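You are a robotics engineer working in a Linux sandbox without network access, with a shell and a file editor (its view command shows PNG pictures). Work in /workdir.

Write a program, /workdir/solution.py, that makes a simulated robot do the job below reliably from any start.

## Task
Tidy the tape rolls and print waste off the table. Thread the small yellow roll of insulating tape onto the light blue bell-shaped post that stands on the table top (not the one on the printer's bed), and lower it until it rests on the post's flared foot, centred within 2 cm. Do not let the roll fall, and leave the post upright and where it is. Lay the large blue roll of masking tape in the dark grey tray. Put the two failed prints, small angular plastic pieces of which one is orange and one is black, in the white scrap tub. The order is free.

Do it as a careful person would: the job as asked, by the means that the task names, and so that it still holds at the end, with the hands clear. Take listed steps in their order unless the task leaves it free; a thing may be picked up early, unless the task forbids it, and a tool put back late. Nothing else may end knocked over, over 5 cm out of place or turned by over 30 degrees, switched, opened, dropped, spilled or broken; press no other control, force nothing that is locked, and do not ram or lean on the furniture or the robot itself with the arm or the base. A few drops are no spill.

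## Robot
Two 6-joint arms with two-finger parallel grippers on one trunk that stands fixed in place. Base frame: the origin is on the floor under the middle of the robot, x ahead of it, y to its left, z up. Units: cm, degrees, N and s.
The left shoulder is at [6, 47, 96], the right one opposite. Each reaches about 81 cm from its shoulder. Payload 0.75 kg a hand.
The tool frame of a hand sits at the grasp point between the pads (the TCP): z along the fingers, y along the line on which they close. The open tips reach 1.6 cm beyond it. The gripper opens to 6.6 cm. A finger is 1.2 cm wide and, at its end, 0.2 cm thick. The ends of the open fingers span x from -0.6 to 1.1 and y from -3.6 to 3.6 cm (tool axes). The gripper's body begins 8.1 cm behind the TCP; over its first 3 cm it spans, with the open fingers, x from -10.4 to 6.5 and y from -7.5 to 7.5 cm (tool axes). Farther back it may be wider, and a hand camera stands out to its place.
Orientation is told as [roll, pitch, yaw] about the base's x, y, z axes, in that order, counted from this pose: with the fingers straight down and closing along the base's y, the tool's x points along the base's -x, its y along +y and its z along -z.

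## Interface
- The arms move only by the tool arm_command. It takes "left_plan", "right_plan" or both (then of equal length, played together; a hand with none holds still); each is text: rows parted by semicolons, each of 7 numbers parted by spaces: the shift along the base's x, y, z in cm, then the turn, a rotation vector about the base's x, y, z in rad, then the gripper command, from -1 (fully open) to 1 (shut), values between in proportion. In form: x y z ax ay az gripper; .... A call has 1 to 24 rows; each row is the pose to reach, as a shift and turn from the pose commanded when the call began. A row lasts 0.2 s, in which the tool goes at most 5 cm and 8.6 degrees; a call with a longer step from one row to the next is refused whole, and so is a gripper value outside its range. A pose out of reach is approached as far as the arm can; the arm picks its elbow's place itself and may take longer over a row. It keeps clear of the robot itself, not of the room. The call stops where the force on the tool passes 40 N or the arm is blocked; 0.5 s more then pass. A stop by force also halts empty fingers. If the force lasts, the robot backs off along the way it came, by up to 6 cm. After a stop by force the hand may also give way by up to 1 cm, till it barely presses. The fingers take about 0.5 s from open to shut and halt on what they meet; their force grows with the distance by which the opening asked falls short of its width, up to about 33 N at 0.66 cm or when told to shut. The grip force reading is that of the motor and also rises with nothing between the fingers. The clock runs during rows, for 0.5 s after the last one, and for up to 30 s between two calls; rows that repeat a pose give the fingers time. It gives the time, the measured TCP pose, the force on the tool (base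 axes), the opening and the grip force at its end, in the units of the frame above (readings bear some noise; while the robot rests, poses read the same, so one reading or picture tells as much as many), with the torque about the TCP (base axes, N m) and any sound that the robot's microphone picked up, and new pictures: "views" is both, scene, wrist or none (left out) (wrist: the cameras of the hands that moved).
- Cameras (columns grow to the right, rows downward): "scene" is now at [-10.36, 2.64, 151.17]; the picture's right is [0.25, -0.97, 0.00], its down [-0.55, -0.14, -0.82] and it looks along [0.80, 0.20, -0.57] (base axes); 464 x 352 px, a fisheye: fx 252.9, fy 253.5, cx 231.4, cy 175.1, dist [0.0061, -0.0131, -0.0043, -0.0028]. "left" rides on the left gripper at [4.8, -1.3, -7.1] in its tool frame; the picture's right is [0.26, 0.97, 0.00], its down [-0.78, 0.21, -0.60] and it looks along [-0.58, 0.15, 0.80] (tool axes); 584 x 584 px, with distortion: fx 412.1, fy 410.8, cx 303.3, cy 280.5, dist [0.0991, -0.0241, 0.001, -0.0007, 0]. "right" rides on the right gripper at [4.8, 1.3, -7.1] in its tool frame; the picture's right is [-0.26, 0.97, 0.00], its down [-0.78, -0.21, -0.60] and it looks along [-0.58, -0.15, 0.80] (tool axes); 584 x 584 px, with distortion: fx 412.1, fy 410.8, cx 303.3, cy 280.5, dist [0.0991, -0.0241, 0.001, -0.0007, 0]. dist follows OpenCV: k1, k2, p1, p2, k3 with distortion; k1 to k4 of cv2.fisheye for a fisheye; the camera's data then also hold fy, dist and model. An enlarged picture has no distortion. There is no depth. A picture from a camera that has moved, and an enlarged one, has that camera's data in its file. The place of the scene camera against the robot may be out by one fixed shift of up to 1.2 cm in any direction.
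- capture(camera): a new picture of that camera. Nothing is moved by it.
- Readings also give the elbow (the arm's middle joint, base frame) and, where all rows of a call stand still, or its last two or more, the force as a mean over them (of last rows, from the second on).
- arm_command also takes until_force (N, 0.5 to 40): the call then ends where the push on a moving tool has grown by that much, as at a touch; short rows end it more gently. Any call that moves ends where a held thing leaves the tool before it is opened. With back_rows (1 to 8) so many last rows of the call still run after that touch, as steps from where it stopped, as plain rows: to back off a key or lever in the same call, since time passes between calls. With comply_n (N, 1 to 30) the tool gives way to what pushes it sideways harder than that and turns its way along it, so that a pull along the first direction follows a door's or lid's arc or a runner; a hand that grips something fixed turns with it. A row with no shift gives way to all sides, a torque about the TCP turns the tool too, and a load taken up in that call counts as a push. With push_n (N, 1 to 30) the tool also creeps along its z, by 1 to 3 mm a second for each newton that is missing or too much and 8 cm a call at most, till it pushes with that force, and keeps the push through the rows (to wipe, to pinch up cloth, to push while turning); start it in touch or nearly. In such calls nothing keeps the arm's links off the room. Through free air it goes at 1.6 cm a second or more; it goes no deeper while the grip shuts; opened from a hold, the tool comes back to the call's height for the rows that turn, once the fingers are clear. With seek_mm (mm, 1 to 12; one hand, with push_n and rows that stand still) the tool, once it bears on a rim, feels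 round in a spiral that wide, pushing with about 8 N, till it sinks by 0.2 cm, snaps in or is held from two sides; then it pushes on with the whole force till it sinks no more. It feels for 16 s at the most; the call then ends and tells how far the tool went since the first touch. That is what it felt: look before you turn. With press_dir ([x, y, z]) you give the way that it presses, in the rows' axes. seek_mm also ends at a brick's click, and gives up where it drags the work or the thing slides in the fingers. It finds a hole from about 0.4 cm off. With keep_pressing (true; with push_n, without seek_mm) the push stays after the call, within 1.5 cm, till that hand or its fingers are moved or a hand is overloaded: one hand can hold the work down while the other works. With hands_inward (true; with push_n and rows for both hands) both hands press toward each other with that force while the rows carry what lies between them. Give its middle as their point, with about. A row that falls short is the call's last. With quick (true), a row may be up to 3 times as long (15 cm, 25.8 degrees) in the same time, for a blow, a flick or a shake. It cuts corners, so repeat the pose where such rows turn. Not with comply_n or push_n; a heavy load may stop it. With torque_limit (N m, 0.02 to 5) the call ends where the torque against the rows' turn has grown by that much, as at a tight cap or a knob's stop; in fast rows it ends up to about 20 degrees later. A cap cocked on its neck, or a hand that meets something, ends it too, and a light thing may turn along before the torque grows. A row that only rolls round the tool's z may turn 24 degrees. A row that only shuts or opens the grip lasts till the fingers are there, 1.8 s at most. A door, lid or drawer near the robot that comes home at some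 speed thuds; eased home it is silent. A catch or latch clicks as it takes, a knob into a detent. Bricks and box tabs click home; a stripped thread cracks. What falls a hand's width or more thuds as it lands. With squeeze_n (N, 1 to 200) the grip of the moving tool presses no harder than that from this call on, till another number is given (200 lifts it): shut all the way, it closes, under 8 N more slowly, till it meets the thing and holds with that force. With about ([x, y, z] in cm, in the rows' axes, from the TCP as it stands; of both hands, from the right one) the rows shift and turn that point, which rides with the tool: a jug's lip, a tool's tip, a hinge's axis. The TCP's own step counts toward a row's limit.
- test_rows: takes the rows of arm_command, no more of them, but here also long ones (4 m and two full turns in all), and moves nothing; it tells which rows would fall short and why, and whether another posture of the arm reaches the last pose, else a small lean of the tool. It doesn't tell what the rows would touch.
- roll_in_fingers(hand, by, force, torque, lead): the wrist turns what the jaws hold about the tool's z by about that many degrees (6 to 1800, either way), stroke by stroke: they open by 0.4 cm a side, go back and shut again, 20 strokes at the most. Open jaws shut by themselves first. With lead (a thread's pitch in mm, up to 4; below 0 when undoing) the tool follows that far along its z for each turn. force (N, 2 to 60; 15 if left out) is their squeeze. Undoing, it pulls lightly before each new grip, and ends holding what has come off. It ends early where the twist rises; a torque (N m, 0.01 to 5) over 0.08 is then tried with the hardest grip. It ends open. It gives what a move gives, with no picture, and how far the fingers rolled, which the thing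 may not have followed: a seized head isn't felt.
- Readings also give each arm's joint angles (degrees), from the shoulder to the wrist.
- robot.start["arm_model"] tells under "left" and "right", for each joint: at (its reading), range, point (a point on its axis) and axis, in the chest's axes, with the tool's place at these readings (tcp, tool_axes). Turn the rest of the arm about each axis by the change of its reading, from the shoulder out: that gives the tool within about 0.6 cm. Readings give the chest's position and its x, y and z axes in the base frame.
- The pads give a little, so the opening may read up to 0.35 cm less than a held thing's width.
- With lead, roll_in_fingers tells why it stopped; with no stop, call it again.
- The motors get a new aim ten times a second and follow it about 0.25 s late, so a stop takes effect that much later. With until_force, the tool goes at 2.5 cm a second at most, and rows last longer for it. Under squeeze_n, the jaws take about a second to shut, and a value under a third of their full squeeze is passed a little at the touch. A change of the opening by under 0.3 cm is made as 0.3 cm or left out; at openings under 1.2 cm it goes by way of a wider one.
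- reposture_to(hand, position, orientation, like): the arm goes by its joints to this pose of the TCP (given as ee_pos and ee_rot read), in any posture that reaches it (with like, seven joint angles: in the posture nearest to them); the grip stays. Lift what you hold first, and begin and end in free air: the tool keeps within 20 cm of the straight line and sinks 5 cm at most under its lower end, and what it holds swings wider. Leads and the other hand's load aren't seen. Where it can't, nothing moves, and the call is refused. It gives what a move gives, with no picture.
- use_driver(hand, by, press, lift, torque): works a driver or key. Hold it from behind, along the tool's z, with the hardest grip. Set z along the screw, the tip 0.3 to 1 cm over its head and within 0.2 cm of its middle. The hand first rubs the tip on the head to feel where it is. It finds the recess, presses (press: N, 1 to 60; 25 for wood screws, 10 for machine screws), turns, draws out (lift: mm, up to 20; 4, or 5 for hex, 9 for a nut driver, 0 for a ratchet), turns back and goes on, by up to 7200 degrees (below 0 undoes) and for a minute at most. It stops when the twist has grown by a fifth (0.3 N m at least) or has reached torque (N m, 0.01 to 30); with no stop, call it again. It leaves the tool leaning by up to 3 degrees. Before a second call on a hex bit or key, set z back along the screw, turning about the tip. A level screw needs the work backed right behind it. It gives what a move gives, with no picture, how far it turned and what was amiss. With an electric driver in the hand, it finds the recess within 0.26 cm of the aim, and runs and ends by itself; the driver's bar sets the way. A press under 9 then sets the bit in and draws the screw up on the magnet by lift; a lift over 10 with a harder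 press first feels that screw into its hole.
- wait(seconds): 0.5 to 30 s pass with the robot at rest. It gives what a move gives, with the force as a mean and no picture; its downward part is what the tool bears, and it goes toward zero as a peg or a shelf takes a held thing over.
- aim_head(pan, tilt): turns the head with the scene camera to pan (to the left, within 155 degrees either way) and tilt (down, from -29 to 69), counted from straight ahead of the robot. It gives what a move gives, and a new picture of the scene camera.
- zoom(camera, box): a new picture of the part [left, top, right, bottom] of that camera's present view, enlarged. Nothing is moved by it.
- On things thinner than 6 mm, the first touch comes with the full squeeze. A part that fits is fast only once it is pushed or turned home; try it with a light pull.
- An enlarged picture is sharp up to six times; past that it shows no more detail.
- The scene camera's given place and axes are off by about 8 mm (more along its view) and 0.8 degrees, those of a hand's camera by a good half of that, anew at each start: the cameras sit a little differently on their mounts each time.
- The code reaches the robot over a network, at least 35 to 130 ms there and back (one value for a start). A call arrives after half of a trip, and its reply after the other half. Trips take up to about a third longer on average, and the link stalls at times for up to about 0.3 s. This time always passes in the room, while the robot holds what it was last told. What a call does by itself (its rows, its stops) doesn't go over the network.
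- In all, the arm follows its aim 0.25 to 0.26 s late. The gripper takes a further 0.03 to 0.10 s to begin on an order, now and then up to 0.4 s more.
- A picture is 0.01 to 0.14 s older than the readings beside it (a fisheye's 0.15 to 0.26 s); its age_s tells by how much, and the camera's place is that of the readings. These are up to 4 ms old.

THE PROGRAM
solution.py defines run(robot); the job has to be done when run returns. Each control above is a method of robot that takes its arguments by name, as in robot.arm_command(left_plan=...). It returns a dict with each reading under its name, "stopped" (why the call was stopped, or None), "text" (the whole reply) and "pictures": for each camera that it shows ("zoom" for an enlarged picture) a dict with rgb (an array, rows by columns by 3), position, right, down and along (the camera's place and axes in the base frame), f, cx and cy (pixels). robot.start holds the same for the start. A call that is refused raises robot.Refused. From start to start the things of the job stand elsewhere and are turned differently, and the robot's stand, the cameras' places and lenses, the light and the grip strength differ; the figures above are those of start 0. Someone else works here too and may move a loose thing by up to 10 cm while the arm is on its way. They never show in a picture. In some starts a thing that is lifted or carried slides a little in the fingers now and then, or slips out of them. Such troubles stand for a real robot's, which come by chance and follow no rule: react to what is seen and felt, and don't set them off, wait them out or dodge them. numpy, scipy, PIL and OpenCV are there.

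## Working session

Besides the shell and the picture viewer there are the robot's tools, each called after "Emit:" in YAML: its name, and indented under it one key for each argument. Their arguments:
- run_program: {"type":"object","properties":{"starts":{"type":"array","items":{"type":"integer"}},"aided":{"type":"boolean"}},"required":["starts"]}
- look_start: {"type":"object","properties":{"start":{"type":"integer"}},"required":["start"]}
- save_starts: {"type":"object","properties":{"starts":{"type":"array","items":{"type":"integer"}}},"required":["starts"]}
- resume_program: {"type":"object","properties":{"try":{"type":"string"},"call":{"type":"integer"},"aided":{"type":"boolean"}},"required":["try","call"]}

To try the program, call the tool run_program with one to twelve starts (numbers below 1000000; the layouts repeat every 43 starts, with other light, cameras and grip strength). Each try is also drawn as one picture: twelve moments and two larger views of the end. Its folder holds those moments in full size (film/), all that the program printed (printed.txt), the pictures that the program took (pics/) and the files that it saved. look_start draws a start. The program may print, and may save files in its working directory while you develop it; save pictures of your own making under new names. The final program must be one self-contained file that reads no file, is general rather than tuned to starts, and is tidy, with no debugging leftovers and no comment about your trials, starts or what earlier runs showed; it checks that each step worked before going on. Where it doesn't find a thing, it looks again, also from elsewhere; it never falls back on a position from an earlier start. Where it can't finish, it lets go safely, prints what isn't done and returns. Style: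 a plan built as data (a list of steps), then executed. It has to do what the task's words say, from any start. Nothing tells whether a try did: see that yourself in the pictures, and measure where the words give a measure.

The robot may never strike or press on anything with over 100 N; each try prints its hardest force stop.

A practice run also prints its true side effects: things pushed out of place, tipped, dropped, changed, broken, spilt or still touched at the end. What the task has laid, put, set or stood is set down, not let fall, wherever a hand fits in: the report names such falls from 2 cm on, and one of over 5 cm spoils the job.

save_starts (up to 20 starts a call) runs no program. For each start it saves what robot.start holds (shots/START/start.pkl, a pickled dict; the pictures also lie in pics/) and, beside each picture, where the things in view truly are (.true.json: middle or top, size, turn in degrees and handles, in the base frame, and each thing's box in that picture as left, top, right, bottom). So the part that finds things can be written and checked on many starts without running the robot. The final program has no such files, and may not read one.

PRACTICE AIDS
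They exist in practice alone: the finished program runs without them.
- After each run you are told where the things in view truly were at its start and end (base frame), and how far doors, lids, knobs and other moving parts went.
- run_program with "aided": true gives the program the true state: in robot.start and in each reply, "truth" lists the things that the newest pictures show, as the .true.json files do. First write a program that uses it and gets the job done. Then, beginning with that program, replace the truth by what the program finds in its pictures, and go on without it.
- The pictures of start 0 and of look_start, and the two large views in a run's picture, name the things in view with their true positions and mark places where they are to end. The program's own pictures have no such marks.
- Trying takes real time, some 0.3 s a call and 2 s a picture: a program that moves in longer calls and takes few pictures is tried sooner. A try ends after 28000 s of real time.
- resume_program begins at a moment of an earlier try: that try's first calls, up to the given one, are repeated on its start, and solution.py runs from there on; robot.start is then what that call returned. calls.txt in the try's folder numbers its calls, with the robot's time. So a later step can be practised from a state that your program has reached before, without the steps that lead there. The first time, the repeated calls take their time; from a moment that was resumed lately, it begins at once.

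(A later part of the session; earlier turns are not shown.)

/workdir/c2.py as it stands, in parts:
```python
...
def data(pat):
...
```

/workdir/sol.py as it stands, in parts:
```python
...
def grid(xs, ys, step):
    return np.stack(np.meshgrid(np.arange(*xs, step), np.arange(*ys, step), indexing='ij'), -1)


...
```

```bash
cd /workdir; cat src/50_estimator.py src/60_world.py src/70_room.py
```

```text
# ------------------------------------------------------------------------------------------ calibration
# A chain leads from the base to a camera or a thing. It has three blocks of six unknowns: the offsets of an
# arm's joints, the error of the carrier (a tool or the table) and the body's own error.

Chain = namedtuple('Chain', 'on_arm shoulder joints nominal blocks')
Sighting = namedtuple('Sighting', 'camera thing pose weights offsets time')
UNMODELLED = np.array([0.06, 0.06, 0.06, 0.4, 0.4, 0.4])


def stacked(records):
    return type(records[0])(*(stacked(column) if isinstance(column[0], Chain) else np.array(column)
                              for column in zip(*records)))


def chain_poses(chain, values):
    tool = arm_frames(chain.shoulder, chain.joints + values[..., 0, :])[2]
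    carrier = np.where(np.asarray(chain.on_arm)[..., None, None], tool, np.eye(4))
    return carrier @ nudge(np.eye(4), values[..., 1, :]) @ nudge(chain.nominal, values[..., 2, :])


class Estimator:
    """Robust least squares over all sightings so far; the later ones count for more."""

    def __init__(self):
        self.values, self.spreads, self.covariance = np.zeros((0, 6)), np.zeros(0), np.zeros((0, 0))
        self.sightings = []
        self.time = 0

    def add_block(self, *spreads):
        self.values, self.spreads = np.r_[self.values, np.zeros((1, 6))], np.r_[self.spreads, spreads]
        self.covariance = np.pad(self.covariance, (0, 6))
        self.covariance[-6:, -6:] = np.diag(np.square(spreads))
        return len(self.values) - 1

    def pose(self, chain):
        return chain_poses(chain, self.values[list(chain.blocks)])

    def relative(self, cameras, things):
        """Each thing's pose in its camera, and the rates at which all unknowns change that pose."""
        blocks, step = np.c_[cameras.blocks, things.blocks], 1e-5
        trials = step * np.eye(19, 18, -1).reshape(19, 1, 3, 6)
        seers = inverse(chain_poses(cameras, self.values[cameras.blocks] + trials))
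        seen = chain_poses(things, self.values[things.blocks] + trials)
        poses = seers[0] @ seen[0]
        local = gap(np.r_[seers[1:] @ seen[0], seers[0] @ seen[1:]], poses) / step
        rates = np.zeros((len(blocks), self.values.size, 6))
        columns = (6 * blocks[:, :, None] + np.arange(6)).reshape(len(blocks), 36)
        np.add.at(rates, (np.arange(len(blocks))[:, None], columns), np.moveaxis(local, 0, 1))
        return poses, np.swapaxes(rates, 1, 2)

    def expect(self, camera, thing):
        """Where the camera should see the thing, and the covariance of that pose."""
        (pose,), (rates,) = self.relative(stacked([camera]), stacked([thing]))
        return pose, rates @ self.covariance @ rates.T + np.diag(UNMODELLED ** 2)

    def add_sighting(self, camera, thing, fit):
        soften = np.linalg.inv(np.linalg.cholesky(np.eye(6) + fit.weights * UNMODELLED ** 2 @ fit.weights.T))
        self.sightings.append(Sighting(camera, thing, fit.pose, soften @ fit.weights, soften @ fit.offsets, self.time))
        sightings = stacked(self.sightings)
        for trusting in (True, False):
            poses, rates = self.relative(sightings.camera, sightings.thing)
            misses = sightings.offsets - np.einsum('nij,nj->ni', sightings.weights, gap(poses, sightings.pose))
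            trust = 1 / (1 + np.sum(misses ** 2, 1) / 15) / (1 + 0.1 * (self.time - sightings.time))
            trust[-1] = 1 if trusting else trust[-1]
            rows = (np.sqrt(trust)[:, None, None] * sightings.weights @ rates * self.spreads).reshape(misses.size, -1)
            spread = np.linalg.inv(rows.T @ rows + np.eye(self.values.size))
            pull = rows.T @ (np.sqrt(trust)[:, None] * misses).ravel() - self.values.ravel() / (self.spreads + 1e-12)
            self.values += (self.spreads * (spread @ pull)).reshape(-1, 6)
        self.covariance = spread * np.outer(self.spreads, self.spreads)


# ------------------------------------------------------------------------------- what is known of the room

Kind = namedtuple('Kind', 'shape pattern symmetry')
Body = namedtuple('Body', 'carrier nominal block')
KINDS = {
    'post': Kind(POST, Pattern(POST, 'light blue', 0.03), 0),
    'masking tape': Kind(LARGE_ROLL, Pattern(LARGE_ROLL, 'blue', 0.03), 0),
    'insulating tape': Kind(SMALL_ROLL, Pattern(SMALL_ROLL, 'yellow', 0.025), 0),
    'orange print': Kind(PRINT, Pattern(PRINT, 'orange', 0.07), 360),
    'tub': Kind(TUB, Pattern(Shape(revolved((6.99, 4.5), (7, 4.5))), 'pale rim', 0.04, nearest=11.5), 0),
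    'tray': Kind(TRAY, Pattern(Shape(np.array([(z, 0, 0, 8.7, 5.2, 1.3) for z in (2.6, 2.75)])), 'blue-grey', 0.08), 180),
    'black print': Kind(PRINT, Pattern(PRINT, 'black', 0.07), 360),
}
VESSELS = 'tray', 'tub'
SLIDE = np.array([0.25, 0.25, 0.25, 3, 3, 3])


class World:
    """The calibration and the poses of the things, kept up to date from pictures."""

    def __init__(self, arms):
        self.arms, self.estimator, self.things = arms, Estimator(), {}
        add = self.estimator.add_block
        self.exact, self.table = add(0, 0, 0, 0, 0, 0), add(0, 0, 0.5, 0, 0, 0)
        self.carriers = {'head': (self.exact, self.exact), 'table': (self.exact, self.table)}
        self.mounts = {'head': add(0.7, 0.7, 0.9, 0.7, 0.7, 0.7)}
        for side in arms:
            self.carriers[side] = add(1.2, 0.8, 0.8, 3.5, 3.0, 3.5), add(0.35, 0.35, 0.35, 0.2, 0.2, 0.2)
            self.mounts[side] = add(0.5, 0.35, 0.6, 0.5, 0.5, 0.5)

    def chain(self, body):
        blocks, arm = self.carriers[body.carrier] + (body.block,), self.arms.get(body.carrier)
        if arm is None:
            return Chain(False, np.zeros(3), np.zeros(6), body.nominal, blocks)
        return Chain(True, arm.shoulder, arm.joints, body.nominal, blocks)

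    def pose(self, name):
        return self.estimator.pose(self.chain(self.things[name]))

    def table_height(self):
        return TABLE_HEIGHT + self.estimator.values[self.table, 2]

    def frames(self, side, joints):
        """The true poses of the elbow, the wrist and the tool when the joints read so."""
        offsets, error = self.estimator.values[list(self.carriers[side])]
        elbow, wrist, tool = arm_frames(self.arms[side].shoulder, joints + offsets)
        return elbow, wrist, tool @ nudge(np.eye(4), error)

    def tool(self, side):
        return self.frames(side, self.arms[side].joints)[2]

    def joints_for(self, side, tool):
        offsets, error = self.estimator.values[list(self.carriers[side])]
        return solve_joints(self.arms[side].shoulder, tool @ inverse(nudge(np.eye(4), error))) - offsets

    def camera(self, carrier, picture):
        nominal = camera_pose(picture)
        if carrier in self.arms:
            nominal = inverse(self.arms[carrier].reading) @ nominal
        return Body(carrier, nominal, self.mounts[carrier])

    def put(self, name, carrier, pose, spreads):
        """Starts afresh with a thing: it now rides on `carrier`, at about `pose`."""
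        base = self.estimator.pose(self.chain(Body(carrier, np.eye(4), self.exact)))
        self.things[name] = Body(carrier, inverse(base) @ pose, self.estimator.add_block(*spreads))

    def holds(self, vessel, name):
        """Whether the thing's middle is within the walls of the tray or the tub, or above its opening."""
        middle = transform(inverse(self.pose(vessel)) @ self.pose(name), KINDS[name].shape.middle[None])
        return loft_distance(KINDS[vessel].shape.cavity, middle)[0] < 0

    def cover(self, view, camera, but):
        """For each pixel, the distance to the nearest known body there other than `but`."""
        bodies = [(KINDS[name].shape, self.pose(name), 0.25,
                   name in VESSELS and but in self.things and self.holds(name, but))
                  for name in self.things if name != but]
        for side, arm in self.arms.items():
            elbow, wrist, tool = self.frames(side, arm.joints)
            if side != camera.carrier:
                bodies += [(finger_shape(arm.width), tool, 0.4), (palm_shape(side), tool, 0.8), (WRIST, tool, 1.0),
                           (LIMB, wrist, 1.5), (LIMB, elbow, 3.0)]
            elif but != 'fingers':
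                bodies.append((finger_shape(arm.width), tool, 0.15))
        to_camera = inverse(self.estimator.pose(self.chain(camera)))
        cover = np.where(view.filled > 0, np.inf, 0)
        for shape, pose, *manner in bodies:
            hidden = view.silhouette(shape, to_camera @ pose, *manner)
            cover[hidden] = np.minimum(cover[hidden], length(transform(to_camera @ pose, shape.corners)).min())
        return cover

    @staticmethod
    def clear(cover, pattern, pose):
        return (cover > length(transform(pose, pattern.shape.middle[None])[0])).astype(np.uint8)

    def confirm(self, view, camera, name):
        """Refines a thing's pose. Tells whether it is where it should be, or None if it is out of sight."""
        if name == 'fingers':
            body = Body(camera.carrier, np.eye(4), self.exact)
            pattern = Pattern(finger_shape(self.arms[camera.carrier].width, tips_only=True), 'matt black', 0.03)
        else:
            body, pattern = self.things[name], KINDS[name].pattern
        expected, covariance = self.estimator.expect(self.chain(camera), self.chain(body))
        if length(transform(expected, pattern.shape.middle[None])[0]) < pattern.nearest:
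            return None
        clear = self.clear(self.cover(view, camera, name), pattern, expected)
        points, _ = outline(view, pattern.shape, expected, 50)
        if len(points) < 10 or view.sample(clear, view.project(points)).mean() < 0.2:
            return None
        start = align(view, clear, pattern, expected, covariance)
        fit = fit_outline(view, clear, pattern, start, expected, covariance)
        if fit is None or fit.support < (0.75 if name == 'fingers' else 0.55) or fit.surprise > 30:
            return False
        self.estimator.add_sighting(self.chain(camera), self.chain(body), fit)
        return True

    def search(self, view, camera, name, spots):
        """Looks for a thing that stands on the table near one of these spots; tells whether it was found."""
        _, pattern, symmetry = KINDS[name]
        cover, to_base = self.cover(view, camera, name), self.estimator.pose(self.chain(camera))
        to_camera, level = inverse(to_base), np.zeros((6, 6))
        level[:3, :3] = to_camera[:3, :2] @ to_camera[:3, :2].T
        alike = cv2.dilate(view.likeness(pattern.look), np.ones((7, 7), np.uint8))
        guesses = []
        for x, y in spots:
            spot = to_camera @ shift(x, y, self.table_height())
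            clear = self.clear(cover, pattern, spot)
            patch = grid((-6, 6.1), (-6, 6.1), 0.75).reshape(-1, 2)
            pixels = view.project(transform(spot, np.c_[patch, np.full(len(patch), pattern.shape.middle[2])]))
            if (view.sample(alike, pixels) * view.sample(clear, pixels)).max() > 0.5:
                guesses += [slide(view, clear, pattern, spot @ turn('z', yaw), 4 * level)
                            for yaw in range(0, symmetry or 1, 15)]
        block, found = self.estimator.add_block(5, 5, 0.03, 0.3, 0.3, 20 if symmetry else 0), []
        for _, pose in sorted(guesses, key=lambda guess: -guess[0])[:8 if symmetry else 3]:
            clear = self.clear(cover, pattern, pose)
            score, pose = slide(view, clear, pattern, pose, 0.2 * level)
            body = Body('table', shift(z=TABLE_HEIGHT - self.table_height()) @ to_base @ pose, block)
            fit = fit_outline(view, clear, pattern, pose, *self.estimator.expect(self.chain(camera), self.chain(body)))
            if fit is not None and score > 0.35 and fit.support > 0.55 and fit.surprise < 30:
                found.append((score + fit.support, body, fit))
        if found:
            _, self.things[name], fit = max(found, key=lambda entry: entry[0])
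            self.estimator.add_sighting(self.chain(camera), self.chain(self.things[name]), fit)
        return bool(found)


    def track(self, view, camera, name):
        """Measures anew how a thing sits in the fingers, where it may have slid."""
        pose = self.pose(name)
        for slack in (1, 4):
            self.put(name, camera.carrier, pose, slack * SLIDE)
            there = self.confirm(view, camera, name)
            if there is not False:
                return there
        return False

    def update(self, view, camera):
        """Refines all that is in view. Tells for each thing whether it was seen, or None if it could not be."""
        self.estimator.time += 1
        if camera.carrier in self.arms and self.arms[camera.carrier].width > OPEN - 0.1:
            self.confirm(view, camera, 'fingers')
        seen = dict.fromkeys(KINDS)
        for name, body in sorted(self.things.items(), key=lambda entry: entry[1].carrier == 'table'):
            if body.carrier == camera.carrier:
                seen[name] = self.track(view, camera, name)
            elif body.carrier == 'table':
                seen[name] = self.confirm(view, camera, name)
        for name in [name for name in seen if seen[name] is False and self.things[name].carrier == 'table']:
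            nearby = place_of(self.pose(name))[:2] + grid((-9, 10), (-9, 10), 9).reshape(-1, 2)
            seen[name] = self.search(view, camera, name, nearby)
        return seen

# --------------------------------------------------------------------------------------------- clearance

class Room:
    """Measures how near points come to the table, the things of the job and the clutter."""

    def __init__(self, world):
        self.world = world
        self.origin, self.field, self.bare = np.zeros(3), np.full((1, 1, 1), np.inf), np.zeros((1, 1))

    def map_clutter(self, view, camera):
        """Takes whatever is neither table top nor known for low clutter, but for the printer and the spray bottle.

        The printer is mostly dark from its foot up. The bottle has a label low down and an amber collar high up.
        """
        world = self.world
        hue, saturation, value = cv2.split(view.hsv)
        edges = np.hypot(*np.gradient(value)) > 0.035
        busy, dark = (cv2.morphologyEx(np.uint8(mask), cv2.MORPH_CLOSE, np.ones((9, 9)))
                      for mask in ((saturation > 0.2) | (value < 0.55) | edges, value < 0.35))
        amber = np.uint8((np.abs(hue - 36) < 6) & (saturation > 0.7) & (value > 0.6))
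        unknown = cv2.erode(np.uint8(np.isinf(world.cover(view, camera, None))), np.ones((15, 15)))
        cells = grid((10, 90), (-70, 75), 1.0)
        self.origin, heights = np.r_[cells[0, 0], world.table_height()], np.arange(40)
        points = np.stack(np.broadcast_arrays(cells[..., :1], cells[..., 1:], self.origin[2] + heights), -1)
        pixels = view.project(transform(inverse(world.estimator.pose(world.chain(camera))), points))
        bare = ndimage.binary_opening(view.sample((1 - busy) * view.filled, pixels[:, :, 0]), np.ones((5, 5)))
        self.bare, on_table = ndimage.distance_transform_edt(bare), np.maximum.accumulate(bare, 0)[..., None]
        busy, dark, amber = (view.sample(mask * unknown, pixels) * on_table > 0 for mask in (busy, dark, amber))
        low = np.minimum.accumulate(busy, 2) & (heights <= 3)
        printer = ndimage.binary_opening(busy[..., :10].all(2) & (dark[..., :10].mean(2) > 0.35), np.ones((3, 3)))
        bottle = ndimage.binary_dilation(busy[..., :4].all(2) & amber[..., 17:19].any(2), iterations=4)
        solid = low | (printer[..., None] & (heights <= 35)) | (bottle[..., None] & (heights <= 23))
        self.field = ndimage.distance_transform_edt(~solid) - ndimage.distance_transform_edt(solid)

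    def bare_around(self, x, y):
        """How far round these places the table top was seen to be empty."""
        return ndimage.map_coordinates(self.bare, [x - self.origin[0], y - self.origin[1]], order=1)

    def distances(self, points, ignore, far):
        """For each obstacle, its least distance from each set of points. Beyond `far` it is not worked out."""
        cells = np.moveaxis((points - self.origin + 0.5).astype(int), -1, 0)
        found = {'table': points[..., 2].min(-1) - self.world.table_height(),
                 'clutter': self.field.take(np.ravel_multi_index(cells, self.field.shape, 'clip')).min(-1) - 0.5}
        squares = np.einsum('...i,...i', points, points)
        for name, body in self.world.things.items():
            if name not in ignore and body.carrier == 'table':
                shape, pose = KINDS[name].shape, self.world.pose(name)
                centre = transform(pose, shape.middle[None])[0]
                near = squares - points @ (2 * centre) < (shape.size / 2 + far) ** 2 - centre @ centre
                if near.any():
                    distance = np.full(near.shape, np.inf)
                    distance[near] = shape.distance(transform(inverse(pose), points[near]))
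                    found[name] = distance.min(-1)
        return found

    def crowding(self, points, radius=0.0, close=(), ignore=(), wanted=2.5):
        """A cost for too little room round sets of balls. Obstacles in `close` only have to stay untouched."""
        cost = 0
        for name, distance in self.distances(points, ignore, wanted + radius).items():
            if name not in ignore:
                room, least = np.add(radius, (0.5, 0.05) if name in close else (wanted, 0.5))
                cost = cost + 2 * ramp(distance, room, least) ** 2 + 30 * np.maximum(least - distance, 0)
        return cost
```

```bash
cd /workdir; cat src/80_planner.py src/90_hand.py src/95_job.py
```

```text
# -------------------------------------------------------------------------------------- grips and seats
# A grip gives the tool's way to a thing, a seat the tool's way to put it down; both depend on a few numbers
# within `bounds`, which the planner chooses. Headings count from the line between the shoulder and the place.

Grasp = namedtuple('Grasp', 'way width opening cost')
Placing = namedtuple('Placing', 'way cost')


def withdrawn(tool, back, up):
    """The tool moved up, and back along the level direction in which it leans."""
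    heading = np.radians(heading_of(tool[..., :3, 1]) - 90)
    return shift(-back * np.cos(heading), -back * np.sin(heading), up) @ tool


def gripping(point, heading, tilt, depth=1.0):
    """The tool pose that has this point between its pads, `depth` cm beyond the TCP."""
    return shift(*np.moveaxis(point, -1, 0)) @ pointing(heading, tilt) @ shift(-0.25, 0, -depth)


class AcrossRoll:
    """Round the outside, which leaves the hole free. The fingers slide up to the roll from behind."""
    bounds = [(-80, 80), (15, 48)]

    @staticmethod
    def grasp(pose, bearing, heading, tilt):
        tool = gripping(place_of(pose) + (0, 0, 1.15), bearing + heading, tilt)
        way = [withdrawn(tool, 2.5, 4), withdrawn(tool, 2.2, 0.1), tool]
        return Grasp(way, 6.2, OPEN, ((tilt - 28) / 20) ** 2)


class ByWall:
    """One finger inside the roll and one outside."""
    bounds = [(-130, 130), (0, 48), (-1, 1)]

    @staticmethod
    def grasp(pose, bearing, heading, tilt, flank):
        tool = gripping(place_of(pose) + (0, 0, 1.6), bearing + heading, tilt, 0.7)
        tool = withdrawn(tool, -1.2 * np.sin(np.radians(tilt)), 0) @ shift(y=np.copysign(4.6, flank))
        return Grasp([withdrawn(tool, 0, 4), tool], 1.9, 3.6, (tilt / 35) ** 2)


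class OnPrint:
    """Across the base plate, or on the two faces of the upright wall."""
    bounds = [(0, 3.99), (-10, 45), (-1.5, 1.5)]

    @staticmethod
    def grasp(pose, bearing, quarter, tilt, along):
        across = quarter.astype(int) % 2 == 0
        point = np.where(across[:, None], np.c_[along, 0 * along, 0 * along + 0.85], (-1.35, 0.3, 2.1))
        tool = gripping(transform(pose, point), heading_of(pose[:3, 0]) + 90 * quarter.astype(int), tilt)
        width = np.where(across, 3.0, 1.0)
        return Grasp([withdrawn(tool, 0.5, 4), tool], width, width + 1.8, (tilt / 45) ** 2)


def standing(in_hand, place, heading):
    """The tool pose that stands a held thing upright at `place`."""
    tool = inverse(in_hand)
    return shift(*np.moveaxis(place, -1, 0)) @ turn('z', heading + 90 - heading_of(tool[..., :3, 1])) @ tool


class OverPost:
    goal, bears_on, tolerance = 'post', 'post', 0.3
    bounds = [(-80, 80)]

    @staticmethod
    def placing(goal, bearing, in_hand, heading):
        tool = standing(in_hand, place_of(goal), bearing + heading)
        return Placing([shift(z=height) @ tool for height in (17.0, 14.4, 12.6, 8.5, 4.95)], 0)


class InTray:
    goal, bears_on, tolerance = 'tray', 'tray', 0.35
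    bounds = [(-130, 130), (-3.3, 3.3)]

    @staticmethod
    def placing(goal, bearing, in_hand, heading, along):
        tool = standing(in_hand, place_of(goal @ shift(along, 0, 0.3)), bearing + heading)
        return Placing([shift(z=height) @ tool for height in (6.0, 3.2, 0.0)], (along / 4) ** 2)


class InTub:
    """As low as the hand fits, but with the print's lowest corner above `floor`, for what lies there."""
    goal, bears_on, tolerance = 'tub', None, 0.6
    bounds = [(-2.5, 2.5), (-2.5, 2.5), (1.5, 8), (-70, 70), (0, 60), (-60, 60), (0, 0.8)]

    def __init__(self, floor):
        self.floor = floor

    def placing(self, goal, bearing, in_hand, x, y, z, heading, tilt, roll, lean):
        middle = transform(in_hand, PRINT.middle[None])[..., 0, :]
        tool = (shift(*place_of(goal)) @ shift(x, y, z) @ pointing(bearing + heading, tilt) @ turn('z', roll)
                @ shift(*np.moveaxis(-middle, -1, 0)))
        lowest = transform(tool @ in_hand, PRINT.corners)[..., 2].min(-1) - place_of(goal)[2]
        rise = 9 - np.minimum(lowest, 7)
        way = [withdrawn(tool, lean * rise * part, rise * part) for part in (1, 0.65, 0.3, 0)]
        return Placing(way, 1.5 * np.maximum(z - self.floor - 1, 0) + 10 * np.maximum(self.floor - lowest, 0))


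class OnTable:
    """On a bare spot, about `reach` from `place`."""
    goal, bears_on, tolerance = None, 'table', 0.6
    bounds = [(28, 56), (-40, 40), (-130, 130)]

    def __init__(self, room, place, reach):
        self.room, self.place, self.reach = room, place, reach

    def placing(self, goal, bearing, in_hand, x, y, heading):
        spot = place_of(goal @ shift(x, y))
        tool = standing(in_hand, spot, bearing + heading)
        cost = 10 * ramp(self.room.bare_around(x, y), 9, 0) + ((length(spot - self.place) - self.reach) / 8) ** 2
        return Placing([shift(z=4) @ tool, tool], cost)


# ---------------------------------------------------------------------------------------------- planning

Choice = namedtuple('Choice', 'cost numbers')


def minimise(cost, bounds):
    """The best numbers within the bounds, each as an array of one, and their cost."""
    result = differential_evolution(lambda numbers: cost(*numbers), bounds, popsize=10, maxiter=8 * len(bounds),
                                    tol=0, seed=1, polish=False, vectorized=True, updating='deferred')
    return Choice(result.fun, result.x[:, None])


class Planner:
    """Chooses grasps, seats, views and routes for one arm."""

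    def __init__(self, world, room, side):
        self.world, self.room, self.side = world, room, side
        self.arm = world.arms[side]
        self.palm, self.fingers = palm_shape(side).skin(2.0, 2.0), finger_shape(0.01).skin(6.0, 0.45)
        self.skins = {name: kind.shape.skin(1.0, 1.0) for name, kind in KINDS.items()}

    def bearing(self, pose):
        return heading_of(place_of(pose) - self.arm.shoulder)

    def effort(self, tools, opening, **manner):
        """The cost of reaching these tool poses, and of the room that the hand and the arm have there."""
        joints = self.world.joints_for(self.side, tools)
        margin = np.minimum(joints - JOINT_LOW, JOINT_HIGH - joints)
        strain = (2 * ramp(margin, np.array([5, 5, 18, 25, 6, 20]), 0) ** 2 + 5 * np.maximum(-margin, 0)).sum(-1)
        strain += (joints[..., 3] / 100) ** 2 + (joints[..., 5] / 150) ** 2
        fingers = self.fingers + np.reshape(opening, (-1, 1, 1)) / 2 * np.sign(self.fingers) * (0, 1, 0)
        hand = np.concatenate([transform(tools, self.palm), transform(tools, fingers)], -2)
        _, wrist, _ = self.world.frames(self.side, joints)
        limbs = np.concatenate([transform(tools, np.outer([-13, -16, -20], (0, 0, 1))),
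                                transform(wrist, np.outer(np.arange(-30, 0, 3), (0, 0, 1)))], -2)
        return strain + self.room.crowding(hand, **manner) + self.room.crowding(limbs, 3.5, **manner)

    def grasp(self, name, grip, numbers):
        pose = self.world.pose(name)
        return grip.grasp(pose, self.bearing(pose), *numbers)

    def placing(self, seat, in_hand, numbers):
        if seat.goal is None:
            goal = shift(z=self.world.table_height())
            return seat.placing(goal, self.bearing(shift(40)), in_hand, *numbers)
        goal = self.world.pose(seat.goal)
        return seat.placing(goal, self.bearing(goal), in_hand, *numbers)

    def placing_cost(self, name, seat, in_hand, opening, numbers):
        placing = self.placing(seat, in_hand, numbers)
        way, close = np.array(placing.way), (seat.goal, 'table')
        load = self.room.crowding(transform(way @ in_hand, self.skins[name]), close=close, ignore=(name, seat.bears_on))
        return placing.cost + (self.effort(way, opening, close=close, ignore=(name,)) + load).max(0)

    def choose_placing(self, name, seat, in_hand, opening):
        return minimise(lambda *numbers: self.placing_cost(name, seat, in_hand, opening, numbers), seat.bounds)

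    def choose_grasp(self, name, grip, seat):
        """The grasp that serves best for both picking the thing up and putting it down."""
        count = len(grip.bounds)

        def cost(*numbers):
            grasp = self.grasp(name, grip, numbers[:count])
            in_hand = inverse(grasp.way[-1]) @ self.world.pose(name)
            return (grasp.cost + self.effort(np.array(grasp.way), grasp.opening, close=(name, 'table')).max(0)
                    + self.placing_cost(name, seat, in_hand, np.minimum(grasp.width + RELEASE, OPEN), numbers[count:]))

        choice = minimise(cost, grip.bounds + seat.bounds)
        return Choice(choice.cost, choice.numbers[:count])

    def choose_view(self, target, aside=0.0, ignore=()):
        """A tool pose from which the hand's camera sees `target` past the finger tips."""
        def tool(heading, tilt, distance):
            return (shift(*target) @ pointing(self.bearing(shift(*target)) + heading, tilt)
                    @ shift(0.36 * distance - 4.8, 0, 7.1 - distance))

        def cost(heading, tilt, distance):
            tools = tool(heading, tilt, distance)
            sight = target + np.linspace(0.2, 1, 9)[:, None] * (transform(tools, np.array([[4.8, 0, -7.1]])) - target)
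            return (self.effort(tools, OPEN, wanted=9) * 3 + self.room.crowding(sight, ignore=ignore + ('table',))
                    + ((heading - aside) / 30) ** 2 + (tilt / 45) ** 2 + ((distance - 21) / 8) ** 2)

        return tool(*minimise(cost, [(-70, 70), (0, 55), (18, 40)]).numbers)[0]

    def route(self, goal, load=None):
        """Joint angles that lead to `goal`, with the arm raised on the way as far as the room demands."""
        def legs(first, last, counts):
            corners = self.arm.joints, self.arm.joints - first * np.eye(6)[1], goal - last * np.eye(6)[1], goal
            counts = counts or [np.max(np.abs(b - a) / JOINT_PACE) for a, b in zip(corners, corners[1:])]
            return np.concatenate([np.linspace(a, b, int(np.ceil(count)) + 1)[1:]
                                   for a, b, count in zip(corners, corners[1:], counts)])

        raises = grid((0, 41), (0, 41), 5).reshape(-1, 2)
        tools = self.world.frames(self.side, np.array([legs(*pair, (3, 14, 3)) for pair in raises]))[2]
        costs = self.effort(tools, self.arm.width, wanted=4.5)
        if load:
            in_hand = inverse(self.world.tool(self.side)) @ self.world.pose(load)
            costs += self.room.crowding(transform(tools @ in_hand, self.skins[load]), wanted=4.5)
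        return legs(*raises[np.argmin(costs[:, 3:-3].max(1) + costs.mean(1) + 0.015 * raises.sum(1))], None)


# ------------------------------------------------------------------------------------------------ skills

EASY, FEASIBLE = 6.0, 25.0


class Hand:
    """Looks, picks and puts down with one arm."""

    def __init__(self, robot, world, room, side):
        self.robot, self.world, self.side = robot, world, side
        self.arm, self.planner = world.arms[side], Planner(world, room, side)
        self.load, self.load_width = None, 0.0
        self.way_back = []

    def tool(self):
        return self.world.tool(self.side)

    def in_hand(self):
        return inverse(self.tool()) @ self.world.pose(self.load)

    def view(self):
        picture = self.robot.capture(camera=self.side)['pictures'][self.side]
        return View.of([picture]), self.world.camera(self.side, picture)

    def look(self):
        return self.world.update(*self.view())

    def move(self, path):
        self.arm.follow(path)
        if self.load and self.arm.width < 0.5 * self.load_width:
            raise Trouble(f'the {self.load} has left the fingers')

    def travel(self, tool):
        self.move(self.planner.route(self.world.joints_for(self.side, tool), self.load))

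    def slide(self, tool):
        self.move(self.world.joints_for(self.side, between(self.tool(), tool, 0.7, 3)))

    def is_parked(self):
        return np.abs(self.arm.joints - self.arm.home).max() < 5

    def park(self):
        if not self.is_parked():
            self.move(self.planner.route(self.arm.home, self.load))

    def inspect(self, name):
        for aside in (0, 40, -40):
            middle = transform(self.world.pose(name), KINDS[name].shape.middle[None])[0]
            self.travel(self.planner.choose_view(middle, aside, (name,)))
            if self.look()[name]:
                return
        raise Trouble(f'the {name} is not where it was')

    def watch(self, name, way):
        """Takes a picture, makes sure that it leaves the way much the same, and tells whether `name` was seen."""
        before = way()[-1]
        seen = self.look().get(name)
        change = gap(way()[-1], before)
        if seen is False or length(change[:3]) > 2 or length(change[3:]) > 12:
            raise Trouble(f'the way to the {name or "table"} has changed')
        return seen

    def approach(self, name, way, tolerance):
        """Goes along a way that is worked out anew after each picture; a stage that ends amiss is done again."""
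        for stage in range(1, len(way())):
            self.way_back = way()[:stage]
            for _ in range(4):
                self.slide(way()[stage])
                self.watch(name, way)
                if length(place_of(way()[stage]) - place_of(self.tool())) < tolerance:
                    break
                self.slide(way()[stage - 1])
            else:
                raise Trouble(f'the {self.side} hand does not get to the {name or "table"}')

    def withdraw(self):
        while self.way_back:
            self.slide(self.way_back.pop())

    def pick(self, name, grip, seat):
        for sight in filter(None, (seat.goal, name)):
            self.inspect(sight)
        choice = self.planner.choose_grasp(name, grip, seat)
        if choice.cost > FEASIBLE:
            raise Trouble(f'the {self.side} hand has no room for the {name}')

        def way():
            return [tool[0] for tool in self.planner.grasp(name, grip, choice.numbers).way]

        grasp = self.planner.grasp(name, grip, choice.numbers)
        self.travel(way()[0])
        if not self.watch(name, way):
            raise Trouble(f'the {name} is out of sight')
        self.arm.grip(np.max(grasp.opening))
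        self.approach(name, way, 0.3)
        self.arm.grip(0)
        if abs(self.arm.width - np.max(grasp.width)) > 0.2 + 0.25 * np.max(grasp.width):
            self.arm.grip(np.max(grasp.opening))
            raise Trouble(f'the fingers missed the {name}')
        self.world.put(name, self.side, self.world.pose(name), SLIDE)
        self.load, self.load_width = name, self.arm.width
        self.way_back = [shift(z=4) @ self.tool()]
        self.withdraw()
        self.look()

    def put_down(self, seat):
        name, opening = self.load, min(self.arm.width + RELEASE, OPEN)
        choice = self.planner.choose_placing(name, seat, self.in_hand(), opening)
        if choice.cost > FEASIBLE:
            raise Trouble(f'the {self.side} hand has no room to put the {name} down')

        def way():
            return [tool[0] for tool in self.planner.placing(seat, self.in_hand(), choice.numbers).way]

        self.travel(way()[0])
        self.watch(seat.goal, way)
        self.approach(seat.goal, way, seat.tolerance)
        self.world.put(name, 'table', self.world.pose(name), SLIDE)
        self.load = None
        self.arm.grip(opening)
        self.withdraw()
        self.arm.grip(OPEN)

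    def recover(self):
        """Backs out of wherever the hand is, and notes a lost load."""
        if self.load and self.arm.width < 0.5 * self.load_width:
            del self.world.things[self.load]
            self.load = None
        for _ in range(3):
            with suppress(Trouble):
                self.withdraw()
        if not self.load:
            self.arm.grip(OPEN)
            self.park()


# ----------------------------------------------------------------------------------------------- the job

Step = namedtuple('Step', 'thing grip seat')
PLAN = [
    Step('orange print', OnPrint, InTub(floor=0.8)),
    Step('black print', OnPrint, InTub(floor=2.0)),
    Step('masking tape', ByWall, InTray),
    Step('insulating tape', AcrossRoll, OverPost),
]
SURVEY_BOXES = [48, 112, 178, 242], [159, 108, 304, 253], [286, 112, 416, 242]
EVERYWHERE = grid(*WORK_AREA, 9).reshape(-1, 2) + 4


class Job:
    def __init__(self, robot):
        self.robot = robot
        self.world = World({side: Arm(robot, side) for side in SIDES})
        self.room = Room(self.world)
        self.hands = [Hand(robot, self.world, self.room, side) for side in SIDES]
        self.binned = set()

    def prepare(self):
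        for hand in self.hands:
            hand.arm.reset(hand.arm.home)
        self.robot.aim_head(pan=0, tilt=45)
        self.survey()

    def survey(self):
        pictures = [self.robot.zoom(camera='scene', box=box)['pictures']['zoom'] for box in SURVEY_BOXES]
        world, view, camera = self.world, View.of(pictures), self.world.camera('head', pictures[0])
        for name, seen in world.update(view, camera).items():
            if seen is False:
                del world.things[name]
            if name not in world.things and name not in self.binned:
                world.search(view, camera, name, EVERYWHERE)
        if all(hand.is_parked() for hand in self.hands):
            self.room.map_clutter(view, camera)

    def carry_out(self, step):
        hand = next((hand for hand in self.hands if hand.load), None)
        if hand is None:
            costs = [hand.planner.choose_grasp(*step).cost for hand in self.hands]
            hand = self.hands[np.argmin(costs)]
            for other in self.hands:
                if other is not hand:
                    other.park()
            hand.pick(*step)
        hand.put_down(step.seat)
        if step.seat.goal == 'tub':
            del self.world.things[step.thing]
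            self.binned.add(step.thing)
            hand.inspect('tub')
        else:
            hand.inspect(step.thing)


def run(robot):
    job = Job(robot)
    job.prepare()
    for step in PLAN:
        for _ in range(2):
            try:
                job.carry_out(step)
                break
            except Trouble as trouble:
                print(trouble)
                for hand in job.hands:
                    hand.recover()
                job.survey()
    for hand in job.hands:
        hand.park()
```

```bash
cd /workdir; cat spy.py dev_solution.py rec.py lk.py c1.py c2.py dv.py; ls runs
```

```text
"""dev only: logs what the program does to log.txt, and draws each look"""
import sol,numpy as np,cv2,time,sys,os
from sol import *
TN={'post':'light blue printed post','masking tape':'masking tape','insulating tape':'insulating tape','orange print':'failed print','black print':'failed print','tub':'scrap tub','tray':'finished parts tray'}
class S: f=None; rb=None; truth=[]; n=0; last=[]; out='.'; t0=time.time(); draw=True
def f2(a,d=2): return '['+' '.join(f'{x:.{d}f}' for x in np.ravel(a))+']'
def log(*a): print(f'{S.rb.n:3d}',*a,file=S.f,flush=True)
def err(W,name):
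    T=W.pose(name); c=transform(T,np.array([[0,0.2,1.25] if 'print' in name else KINDS[name].shape.middle]))[0]
    ts=[t for t in S.rb.truth if t['name']==TN[name]]
    if not ts: return None
    t=min(ts,key=lambda t:length(np.array(t['centre'])-c))
    return c-t['centre']
def wrap(cls,name,after=None,before=None):
    f=getattr(cls,name)
    def g(self,*a,**k):
        if before: before(self,*a,**k)
        r=f(self,*a,**k)
        if after: after(self,r,*a,**k)
        return r
    setattr(cls,name,g)
_fit=sol.fit_outline
def fit_spy(view,clear,pattern,pose,expected,cov):
    f=_fit(view,clear,pattern,pose,expected,cov); S.last.append((clear,pattern,pose,expected,f)); return f
sol.fit_outline=fit_spy
def draw(im,view,shape,pose,col,clear):
    P,n=outline(view,shape,pose,160); uv=view.project(P)
    for u,o in zip(uv,view.sample(clear,uv)):
        if abs(u).max()<5000: cv2.circle(im,tuple(np.int32(u*4).tolist()),4,col if o else (128,128,0),-1,shift=2)
def canvas(view):
    if not hasattr(view,'im'): view.im=np.clip(view.colours*180,0,255).astype(np.uint8); view.notes=[]
    return view.im
def save(view):
    if S.draw: os.makedirs(f'{S.out}/looks',exist_ok=True); cv2.imwrite(f'{S.out}/looks/{S.rb.n:03d}.jpg',canvas(view)[...,::-1])
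def after_confirm(W,ok,view,cam,name):
    im=canvas(view)
    if S.last:
        c,p,st,ex,f=S.last[-1]; draw(im,view,p.shape,f.pose if f else st,(0,255,0) if ok else (255,0,0),c)
        view.notes.append(f"{name[:4]}{'+' if ok else ' NO'}"+(f"{f.support:.2f}/{f.surprise:.0f}" if f else ''))
def after_search(W,ok,view,cam,name,spots):
    im=canvas(view); sup=max([l[4].support for l in S.last if l[4]] or [0])
    if ok: draw(im,view,KINDS[name].pattern.shape,W.estimator.expect(W.chain(cam),W.chain(W.things[name]))[0],(0,255,255),np.ones_like(view.filled))
    log('   search',name,ok,f'{sup:.2f}',f2(place_of(W.pose(name)),1)+f' yaw {heading_of(W.pose(name)[:3,0]):.0f}' if ok else ''); save(view)
def after_update(W,seen,view,cam):
    canvas(view); save(view); o=''
    held=[n for n,b in W.things.items() if b.carrier!='table']
    if held:
        n=held[0]; g={'masking tape':'tray','insulating tape':'post'}.get(n,'tub'); ih=inverse(W.tool(W.things[n].carrier))@W.pose(n)
        o=f' inhand {f2(place_of(ih))} up {f2(ih[:3,2])}'
        if g in W.things:
            e1,e2=err(W,n),err(W,g)
            if e1 is not None and e2 is not None: o+=' relerr '+f2(e1-e2)
    log('  look',cam.carrier[0],' '.join(view.notes)+o)
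clear=lambda *a,**k:S.last.clear()
wrap(World,'confirm',after_confirm,clear); wrap(World,'search',after_search,clear); wrap(World,'update',after_update)
def moved(tag):
    def after(h,r,tool): e=gap(h.tool(),tool); log(' ',tag,h.side[0],f2(place_of(tool),1),'err',f2(e[:3]),f'{length(e[3:]):.1f}deg q',f2(h.arm.joints,0),f'w {h.arm.width:.2f}')
    return after
wrap(Hand,'travel',moved('travel')); wrap(Hand,'slide',moved('slide'))
wrap(Arm,'grip',lambda a,r,o,**k:log('  grip',f'{o:.1f} -> {a.width:.2f}'))
wrap(Planner,'choose_grasp',lambda p,r,name,*a:log('grasp',p.side,name,f'{r.cost:.1f}',f2(r.numbers,1)))
wrap(Planner,'choose_placing',lambda p,r,name,*a:log('placing',p.side,name,f'{r.cost:.1f}',f2(r.numbers,1)))
for n in ('inspect','recover','park'): wrap(Hand,n,before=lambda h,*a,n=n:log(n,h.side,*a))
_ti=Trouble.__init__
def ti(self,*a): _ti(self,*a); log('TROUBLE',*a)
Trouble.__init__=ti
def go(rb,out='.',fn=None):
    S.rb=rb; S.out=out; S.f=open(f'{out}/log.txt','w'); t0=time.time()
    try: (fn or sol.run)(rb)
    finally: log(f'end real {time.time()-t0:.0f}s cpu {time.process_time():.0f}s')
import sys; sys.path.insert(0,'/workdir')
import spy
from rec import Rec
def run(robot):
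    spy.go(Rec(robot))
"""dev only: recording proxy and replay"""
import pickle, cv2, numpy as np, copy
def pack(r):
    if not isinstance(r,dict): return r
    r=dict(r)
    if r.get('pictures'):
        r['pictures']={k:dict(p,rgb=cv2.imencode('.png',p['rgb'],[cv2.IMWRITE_PNG_COMPRESSION,1])[1].tobytes()) for k,p in r['pictures'].items()}
    return r
def unpack(r):
    if not isinstance(r,dict): return r
    r=dict(r)
    if r.get('pictures'):
        r['pictures']={k:dict(p,rgb=cv2.imdecode(np.frombuffer(p['rgb'],np.uint8),1)) for k,p in r['pictures'].items()}
    return r
class Rec:
    def __init__(s,robot):
        s._r=robot; s.start=robot.start; s.Refused=robot.Refused; s.f=open('rec.pkl','wb'); s.n=0; s.truth=[]; s._put('start',{},robot.start)
    def _put(s,name,kw,r): pickle.dump((name,kw,pack(r)),s.f); s.f.flush()
    def __getattr__(s,name):
        def call(**kw):
            try: r=getattr(s._r,name)(**kw)
            except s._r.Refused as e: s._put(name,kw,'REFUSED '+str(e)); raise
            s.n+=1; s._put(name,kw,r); s.truth=r.get('truth') or s.truth; return r
        return call
def load(run):
    out=[]
    with open(f'{run}/rec.pkl','rb') as f:
        while True:
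            try: out.append(pickle.load(f))
            except EOFError: return out
class End(BaseException): pass
class Replay:
    class Refused(Exception): pass
    def __init__(s,run): s.L=load(run); s.start=unpack(s.L[0][2]); s.n=0; s.truth=[]
    def __getattr__(s,name):
        def call(**kw):
            s.n+=1
            if s.n>=len(s.L) or s.L[s.n][0]!=name: raise End(f'call {s.n}: {name}')
            r=s.L[s.n][2]
            if isinstance(r,str): raise s.Refused(r)
            s.truth=r.get('truth') or s.truth
            return unpack(r)
        return call
import sys,glob,cv2,os,numpy as np
from mont import sheet
d=sys.argv[1]; cols=int(sys.argv[2]); sc=float(sys.argv[3]); ims=[]
for a in sys.argv[4:]:
    lo,hi=(list(map(int,a.split('-')))*2)[:2] if '-' not in a else map(int,a.split('-'))
    for n in range(lo,hi+1):
        im=cv2.imread(f"{d}/looks/{n:03d}.jpg") if os.path.exists(f"{d}/looks/{n:03d}.jpg") else None
        if im is None: continue
        im=cv2.resize(im[...,::-1],(584,584)) if im.shape[1]<700 else cv2.resize(im[...,::-1],(584,int(584*im.shape[0]/im.shape[1])))
        im=np.ascontiguousarray(np.pad(im,((0,584-im.shape[0]),(0,0),(0,0)))); cv2.putText(im,str(n),(20,45),0,1.1,(255,0,0),2); ims.append(im)
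sheet(ims,cols,'v/a.png',sc)
from sol import *
from rec import *
import sys
np.set_printoptions(precision=2,suppress=True,linewidth=200)
def series(d):
    """list of (n, side, cmd rows joints, result joints, force, stopped, width)"""
    R=load(d); out=[]; aim={}
    class F: start=R[0][2]
    arms={s:Arm(F,s) for s in SIDES}
    for n,(name,kw,r) in enumerate(R):
        if isinstance(r,str) or 'left_ee_pos' not in r or n==0: continue
        prev={s:a.joints for s,a in arms.items()}
        for a in arms.values(): a.read(r)
        if name=='reposture_to':
            s=kw['hand']; ro,pi,ya=kw['orientation']; aim[s]=shift(*kw['position'])@turn('z',ya)@turn('y',pi)@turn('x',ro)@pointing(0,0)
        if name=='arm_command':
            s='left' if 'left_plan' in kw else 'right'; rows=np.array([[float(x) for x in row.split()] for row in kw[s+'_plan'].split(';')])
            P=nudge(aim[s],np.c_[rows[:,:3],np.degrees(rows[:,3:6])]); q=solve_joints(arms[s].shoulder,np.r_[aim[s][None],P]); aim[s]=P[-1]
            out.append(dict(n=n,side=s,cmd=q,q0=prev[s],q=arms[s].joints,force=np.array(r[s+'_wrist_force']),stopped=r['stopped'],w=arms[s].width,raw=r[s+'_joint angles'],text=r['text']))
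            if r['stopped']: aim[s]=arms[s].reading
    return out
if __name__=='__main__':
    for e in series(sys.argv[1]):
        if int(sys.argv[2])<=e['n']<=int(sys.argv[3]):
            print(e['n'],e['side'][0],len(e['cmd'])-1,'q',e['q'].round().astype(int),'dq',e['q']-e['q0'],'lead',e['cmd'][-1]-e['q'],'F',e['force'].round().astype(int))
            if e['stopped']: print(e['text'][:700])
from c1 import *
import glob,pickle
def data(pat):
    D=[]
    for d in sorted(sum((glob.glob(p) for p in pat),[])):
        try: S=series(d)
        except FileNotFoundError: continue
        for side in SIDES:
            seq=[]; sense=np.zeros(6)
            for e in S:
                if e['side']!=side: continue
                if e['stopped']: break
                c=e['cmd']; dc=np.diff(c,axis=0); last=np.zeros(6)
                for row in dc: last=np.where(np.abs(row)>0.04,np.sign(row),last)
                drv=(last!=0)&(np.abs(e['q']-e['q0'])>0.15)
                sense=np.where(last!=0,last,sense)
                if len(c)==25 and np.abs(dc[-2:]).max()>0.01: continue
                if drv.any(): seq.append(dict(n=e['n'],q=e['q'],lead=c[-1]-e['q'],sense=sense.copy(),drv=drv,w=e['w'],dq=e['q']-e['q0']))
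            if len(seq)>2: D.append((d,side,seq))
    return D
if __name__=='__main__':
    D=data(['runs/01[0-3]*']); print([(d[-7:],s[0],len(q)) for d,s,q in D])
    R=load('runs/013_start1')
    for n,(name,kw,r) in enumerate(R):
        if name=='capture' and n in (8,10,12,20,27,32,34,36,38,45,54,107,109,111,114,117,120,122,149,151,158,189):
            p=unpack(r)['pictures'][kw['camera']]; v=View.of([p]); im=cv2.GaussianBlur(p['rgb'].astype(np.float32),(0,0),2)
            print(n,kw['camera'][0],'white',np.round(im[292,292]/np.median(v.colours[285:300,285:300],(0,1))).astype(int) if 0 else '',np.median(cv2.GaussianBlur(p['rgb'],(0,0),1).reshape(-1,3),0), 'mean',p['rgb'].mean().round(),'w',np.round(np.percentile(p['rgb'].reshape(-1,3),80,axis=0)/np.percentile(v.colours[v.filled>0],80,axis=0)))
import glob,numpy as np,cv2
from rec import *
from sol import *
from mont import sheet
np.set_printoptions(precision=2,suppress=True,linewidth=200)
def views(d):
    R=load(d); S=View.of([unpack(r)['pictures']['zoom'] for n,kw,r in R if n=='zoom'][:3])
    W=[View.of([unpack(r)['pictures'][kw['camera']]]) for n,kw,r in R if n=='capture']
    return S,W
def show(v): return np.clip(v.colours*180,0,255).astype(np.uint8)
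def heat(a,lo=0,hi=1): return cv2.applyColorMap(np.clip((a-lo)/(hi-lo)*255,0,255).astype(np.uint8),cv2.COLORMAP_TURBO)[...,::-1].copy()
import sol,time
LAST=[]
_fit=sol.fit_outline
def fit_spy(view,clear,pattern,pose,expected,cov):
    f=_fit(view,clear,pattern,pose,expected,cov); LAST.append((clear,pattern,pose,expected,f)); return f
sol.fit_outline=fit_spy
def draw(im,view,shape,pose,col,clear=None):
    P,n=outline(view,shape,pose,160); uv=view.project(P)
    ok=np.ones(len(P)) if clear is None else view.sample(clear,uv)
    for u,o in zip(uv,ok):
        if abs(u).max()<5000: cv2.circle(im,tuple(np.int32(u*4).tolist()),4,col if o else (128,128,0),-1,shift=2)
TN={'post':'light blue printed post','masking tape':'masking tape','insulating tape':'insulating tape','orange print':'failed print','black print':'failed print','tub':'scrap tub','tray':'finished parts tray'}
def err(W,name,truth):
    T=W.pose(name); c=transform(T,np.array([[0,0.2,1.25] if 'print' in name else KINDS[name].shape.middle]))[0]
    ts=[t for t in truth if t['name']==TN[name]]
    if not ts: return np.zeros(4)*np.nan
    t=min(ts,key=lambda t:length(np.array(t['centre'])-c)); sy=KINDS[name].symmetry
    return np.r_[c-t['centre'],((heading_of(T[:3,0])-t['yaw']+sy/2)%sy-sy/2) if sy else 0]
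002_start1
005_start1
006_start1
007_start1
008_start10
008_start11
008_start27
009_start11
009_start27
010_start2
011_start46
011_start48
011_start52
011_start57
011_start58
011_start59
011_start69
011_start77
011_start81
011_start83
012_start1
013_start1
014_start129
014_start172
014_start43
014_start86
```

```bash
cd /workdir; cat solution.py; cat > c3.py <<'E'
from c2 import *
import matplotlib; matplotlib.use('Agg'); import matplotlib.pyplot as plt
D=data(['runs/014*'])
pickle.dump(D,open('fr.pkl','wb'))
fig,ax=plt.subplots(len(D),6,figsize=(20,2.0*len(D)))
for i,(d,side,seq) in enumerate(D):
    q=np.array([e['q'] for e in seq]); L=np.array([e['lead'] for e in seq]); s=np.array([e['sense'] for e in seq]); dr=np.array([e['drv'] for e in seq])
    lever=(np.sin(np.radians(q[:,1]))+np.sin(np.radians(q[:,1]+q[:,2])))/1.7
    for j in range(6):
        ax[i,j].scatter(lever[dr[:,j]],L[dr[:,j],j],c=np.where(s[dr[:,j],j]>0,'r','b'),s=14); ax[i,j].grid()
    ax[i,0].set_ylabel(d[-8:]+side[0])
plt.tight_layout(); plt.savefig('v/a.png',dpi=80)
E
python c3.py
```

```text
import sys; sys.path.insert(0,'/workdir')
from sol import *
from rec import Rec
def run(robot):
    rng=np.random.default_rng(int(abs(robot.start['left_wrist_force'][0])*100+robot.start['pictures']['scene']['rgb'].sum()%1000))
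    robot=Rec(robot); arms={s:Arm(robot,s) for s in SIDES}
    for a in arms.values(): a.reset(a.home)
    def go(a,q):
        n=int(np.max(np.abs(q-a.joints)/JOINT_PACE))+1; a.follow(np.linspace(a.joints,q,n+1)[1:])
    for s,a in arms.items():
        for k in range(6):
            while True:
                p=np.array([rng.uniform(30,58),rng.uniform(-10,14) if s=='right' or k%2 else rng.uniform(10,45),114.])
                if p[1]>14 and p[0]>46: continue
                T=shift(*p)@pointing(heading_of(p-a.shoulder)+rng.normal(0,15),rng.uniform(10,50)); q=solve_joints(a.shoulder,T)
                if (q>JOINT_LOW+[0,0,12,0,5,0]).all() and (q<JOINT_HIGH-5).all(): break
            try:
                go(a,q)
                for dz in (-2.6,-4.4,-7.4,-3):
                    G=shift(*rng.normal(0,.12,2),dz)@T
                    a.follow(solve_joints(a.shoulder,between(a.reading,G,0.7,3)))
            except Trouble as t:
                a.reset(a.joints+a.friction.lead(a.joints,np.zeros(6)))
        go(a,a.home)Traceback (most recent call last):
  File "/workdir/c3.py", line 2, in <module>
    import matplotlib; matplotlib.use('Agg'); import matplotlib.pyplot as plt
    ^^^^^^^^^^^^^^^^^
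ModuleNotFoundError: No module named 'matplotlib'
```

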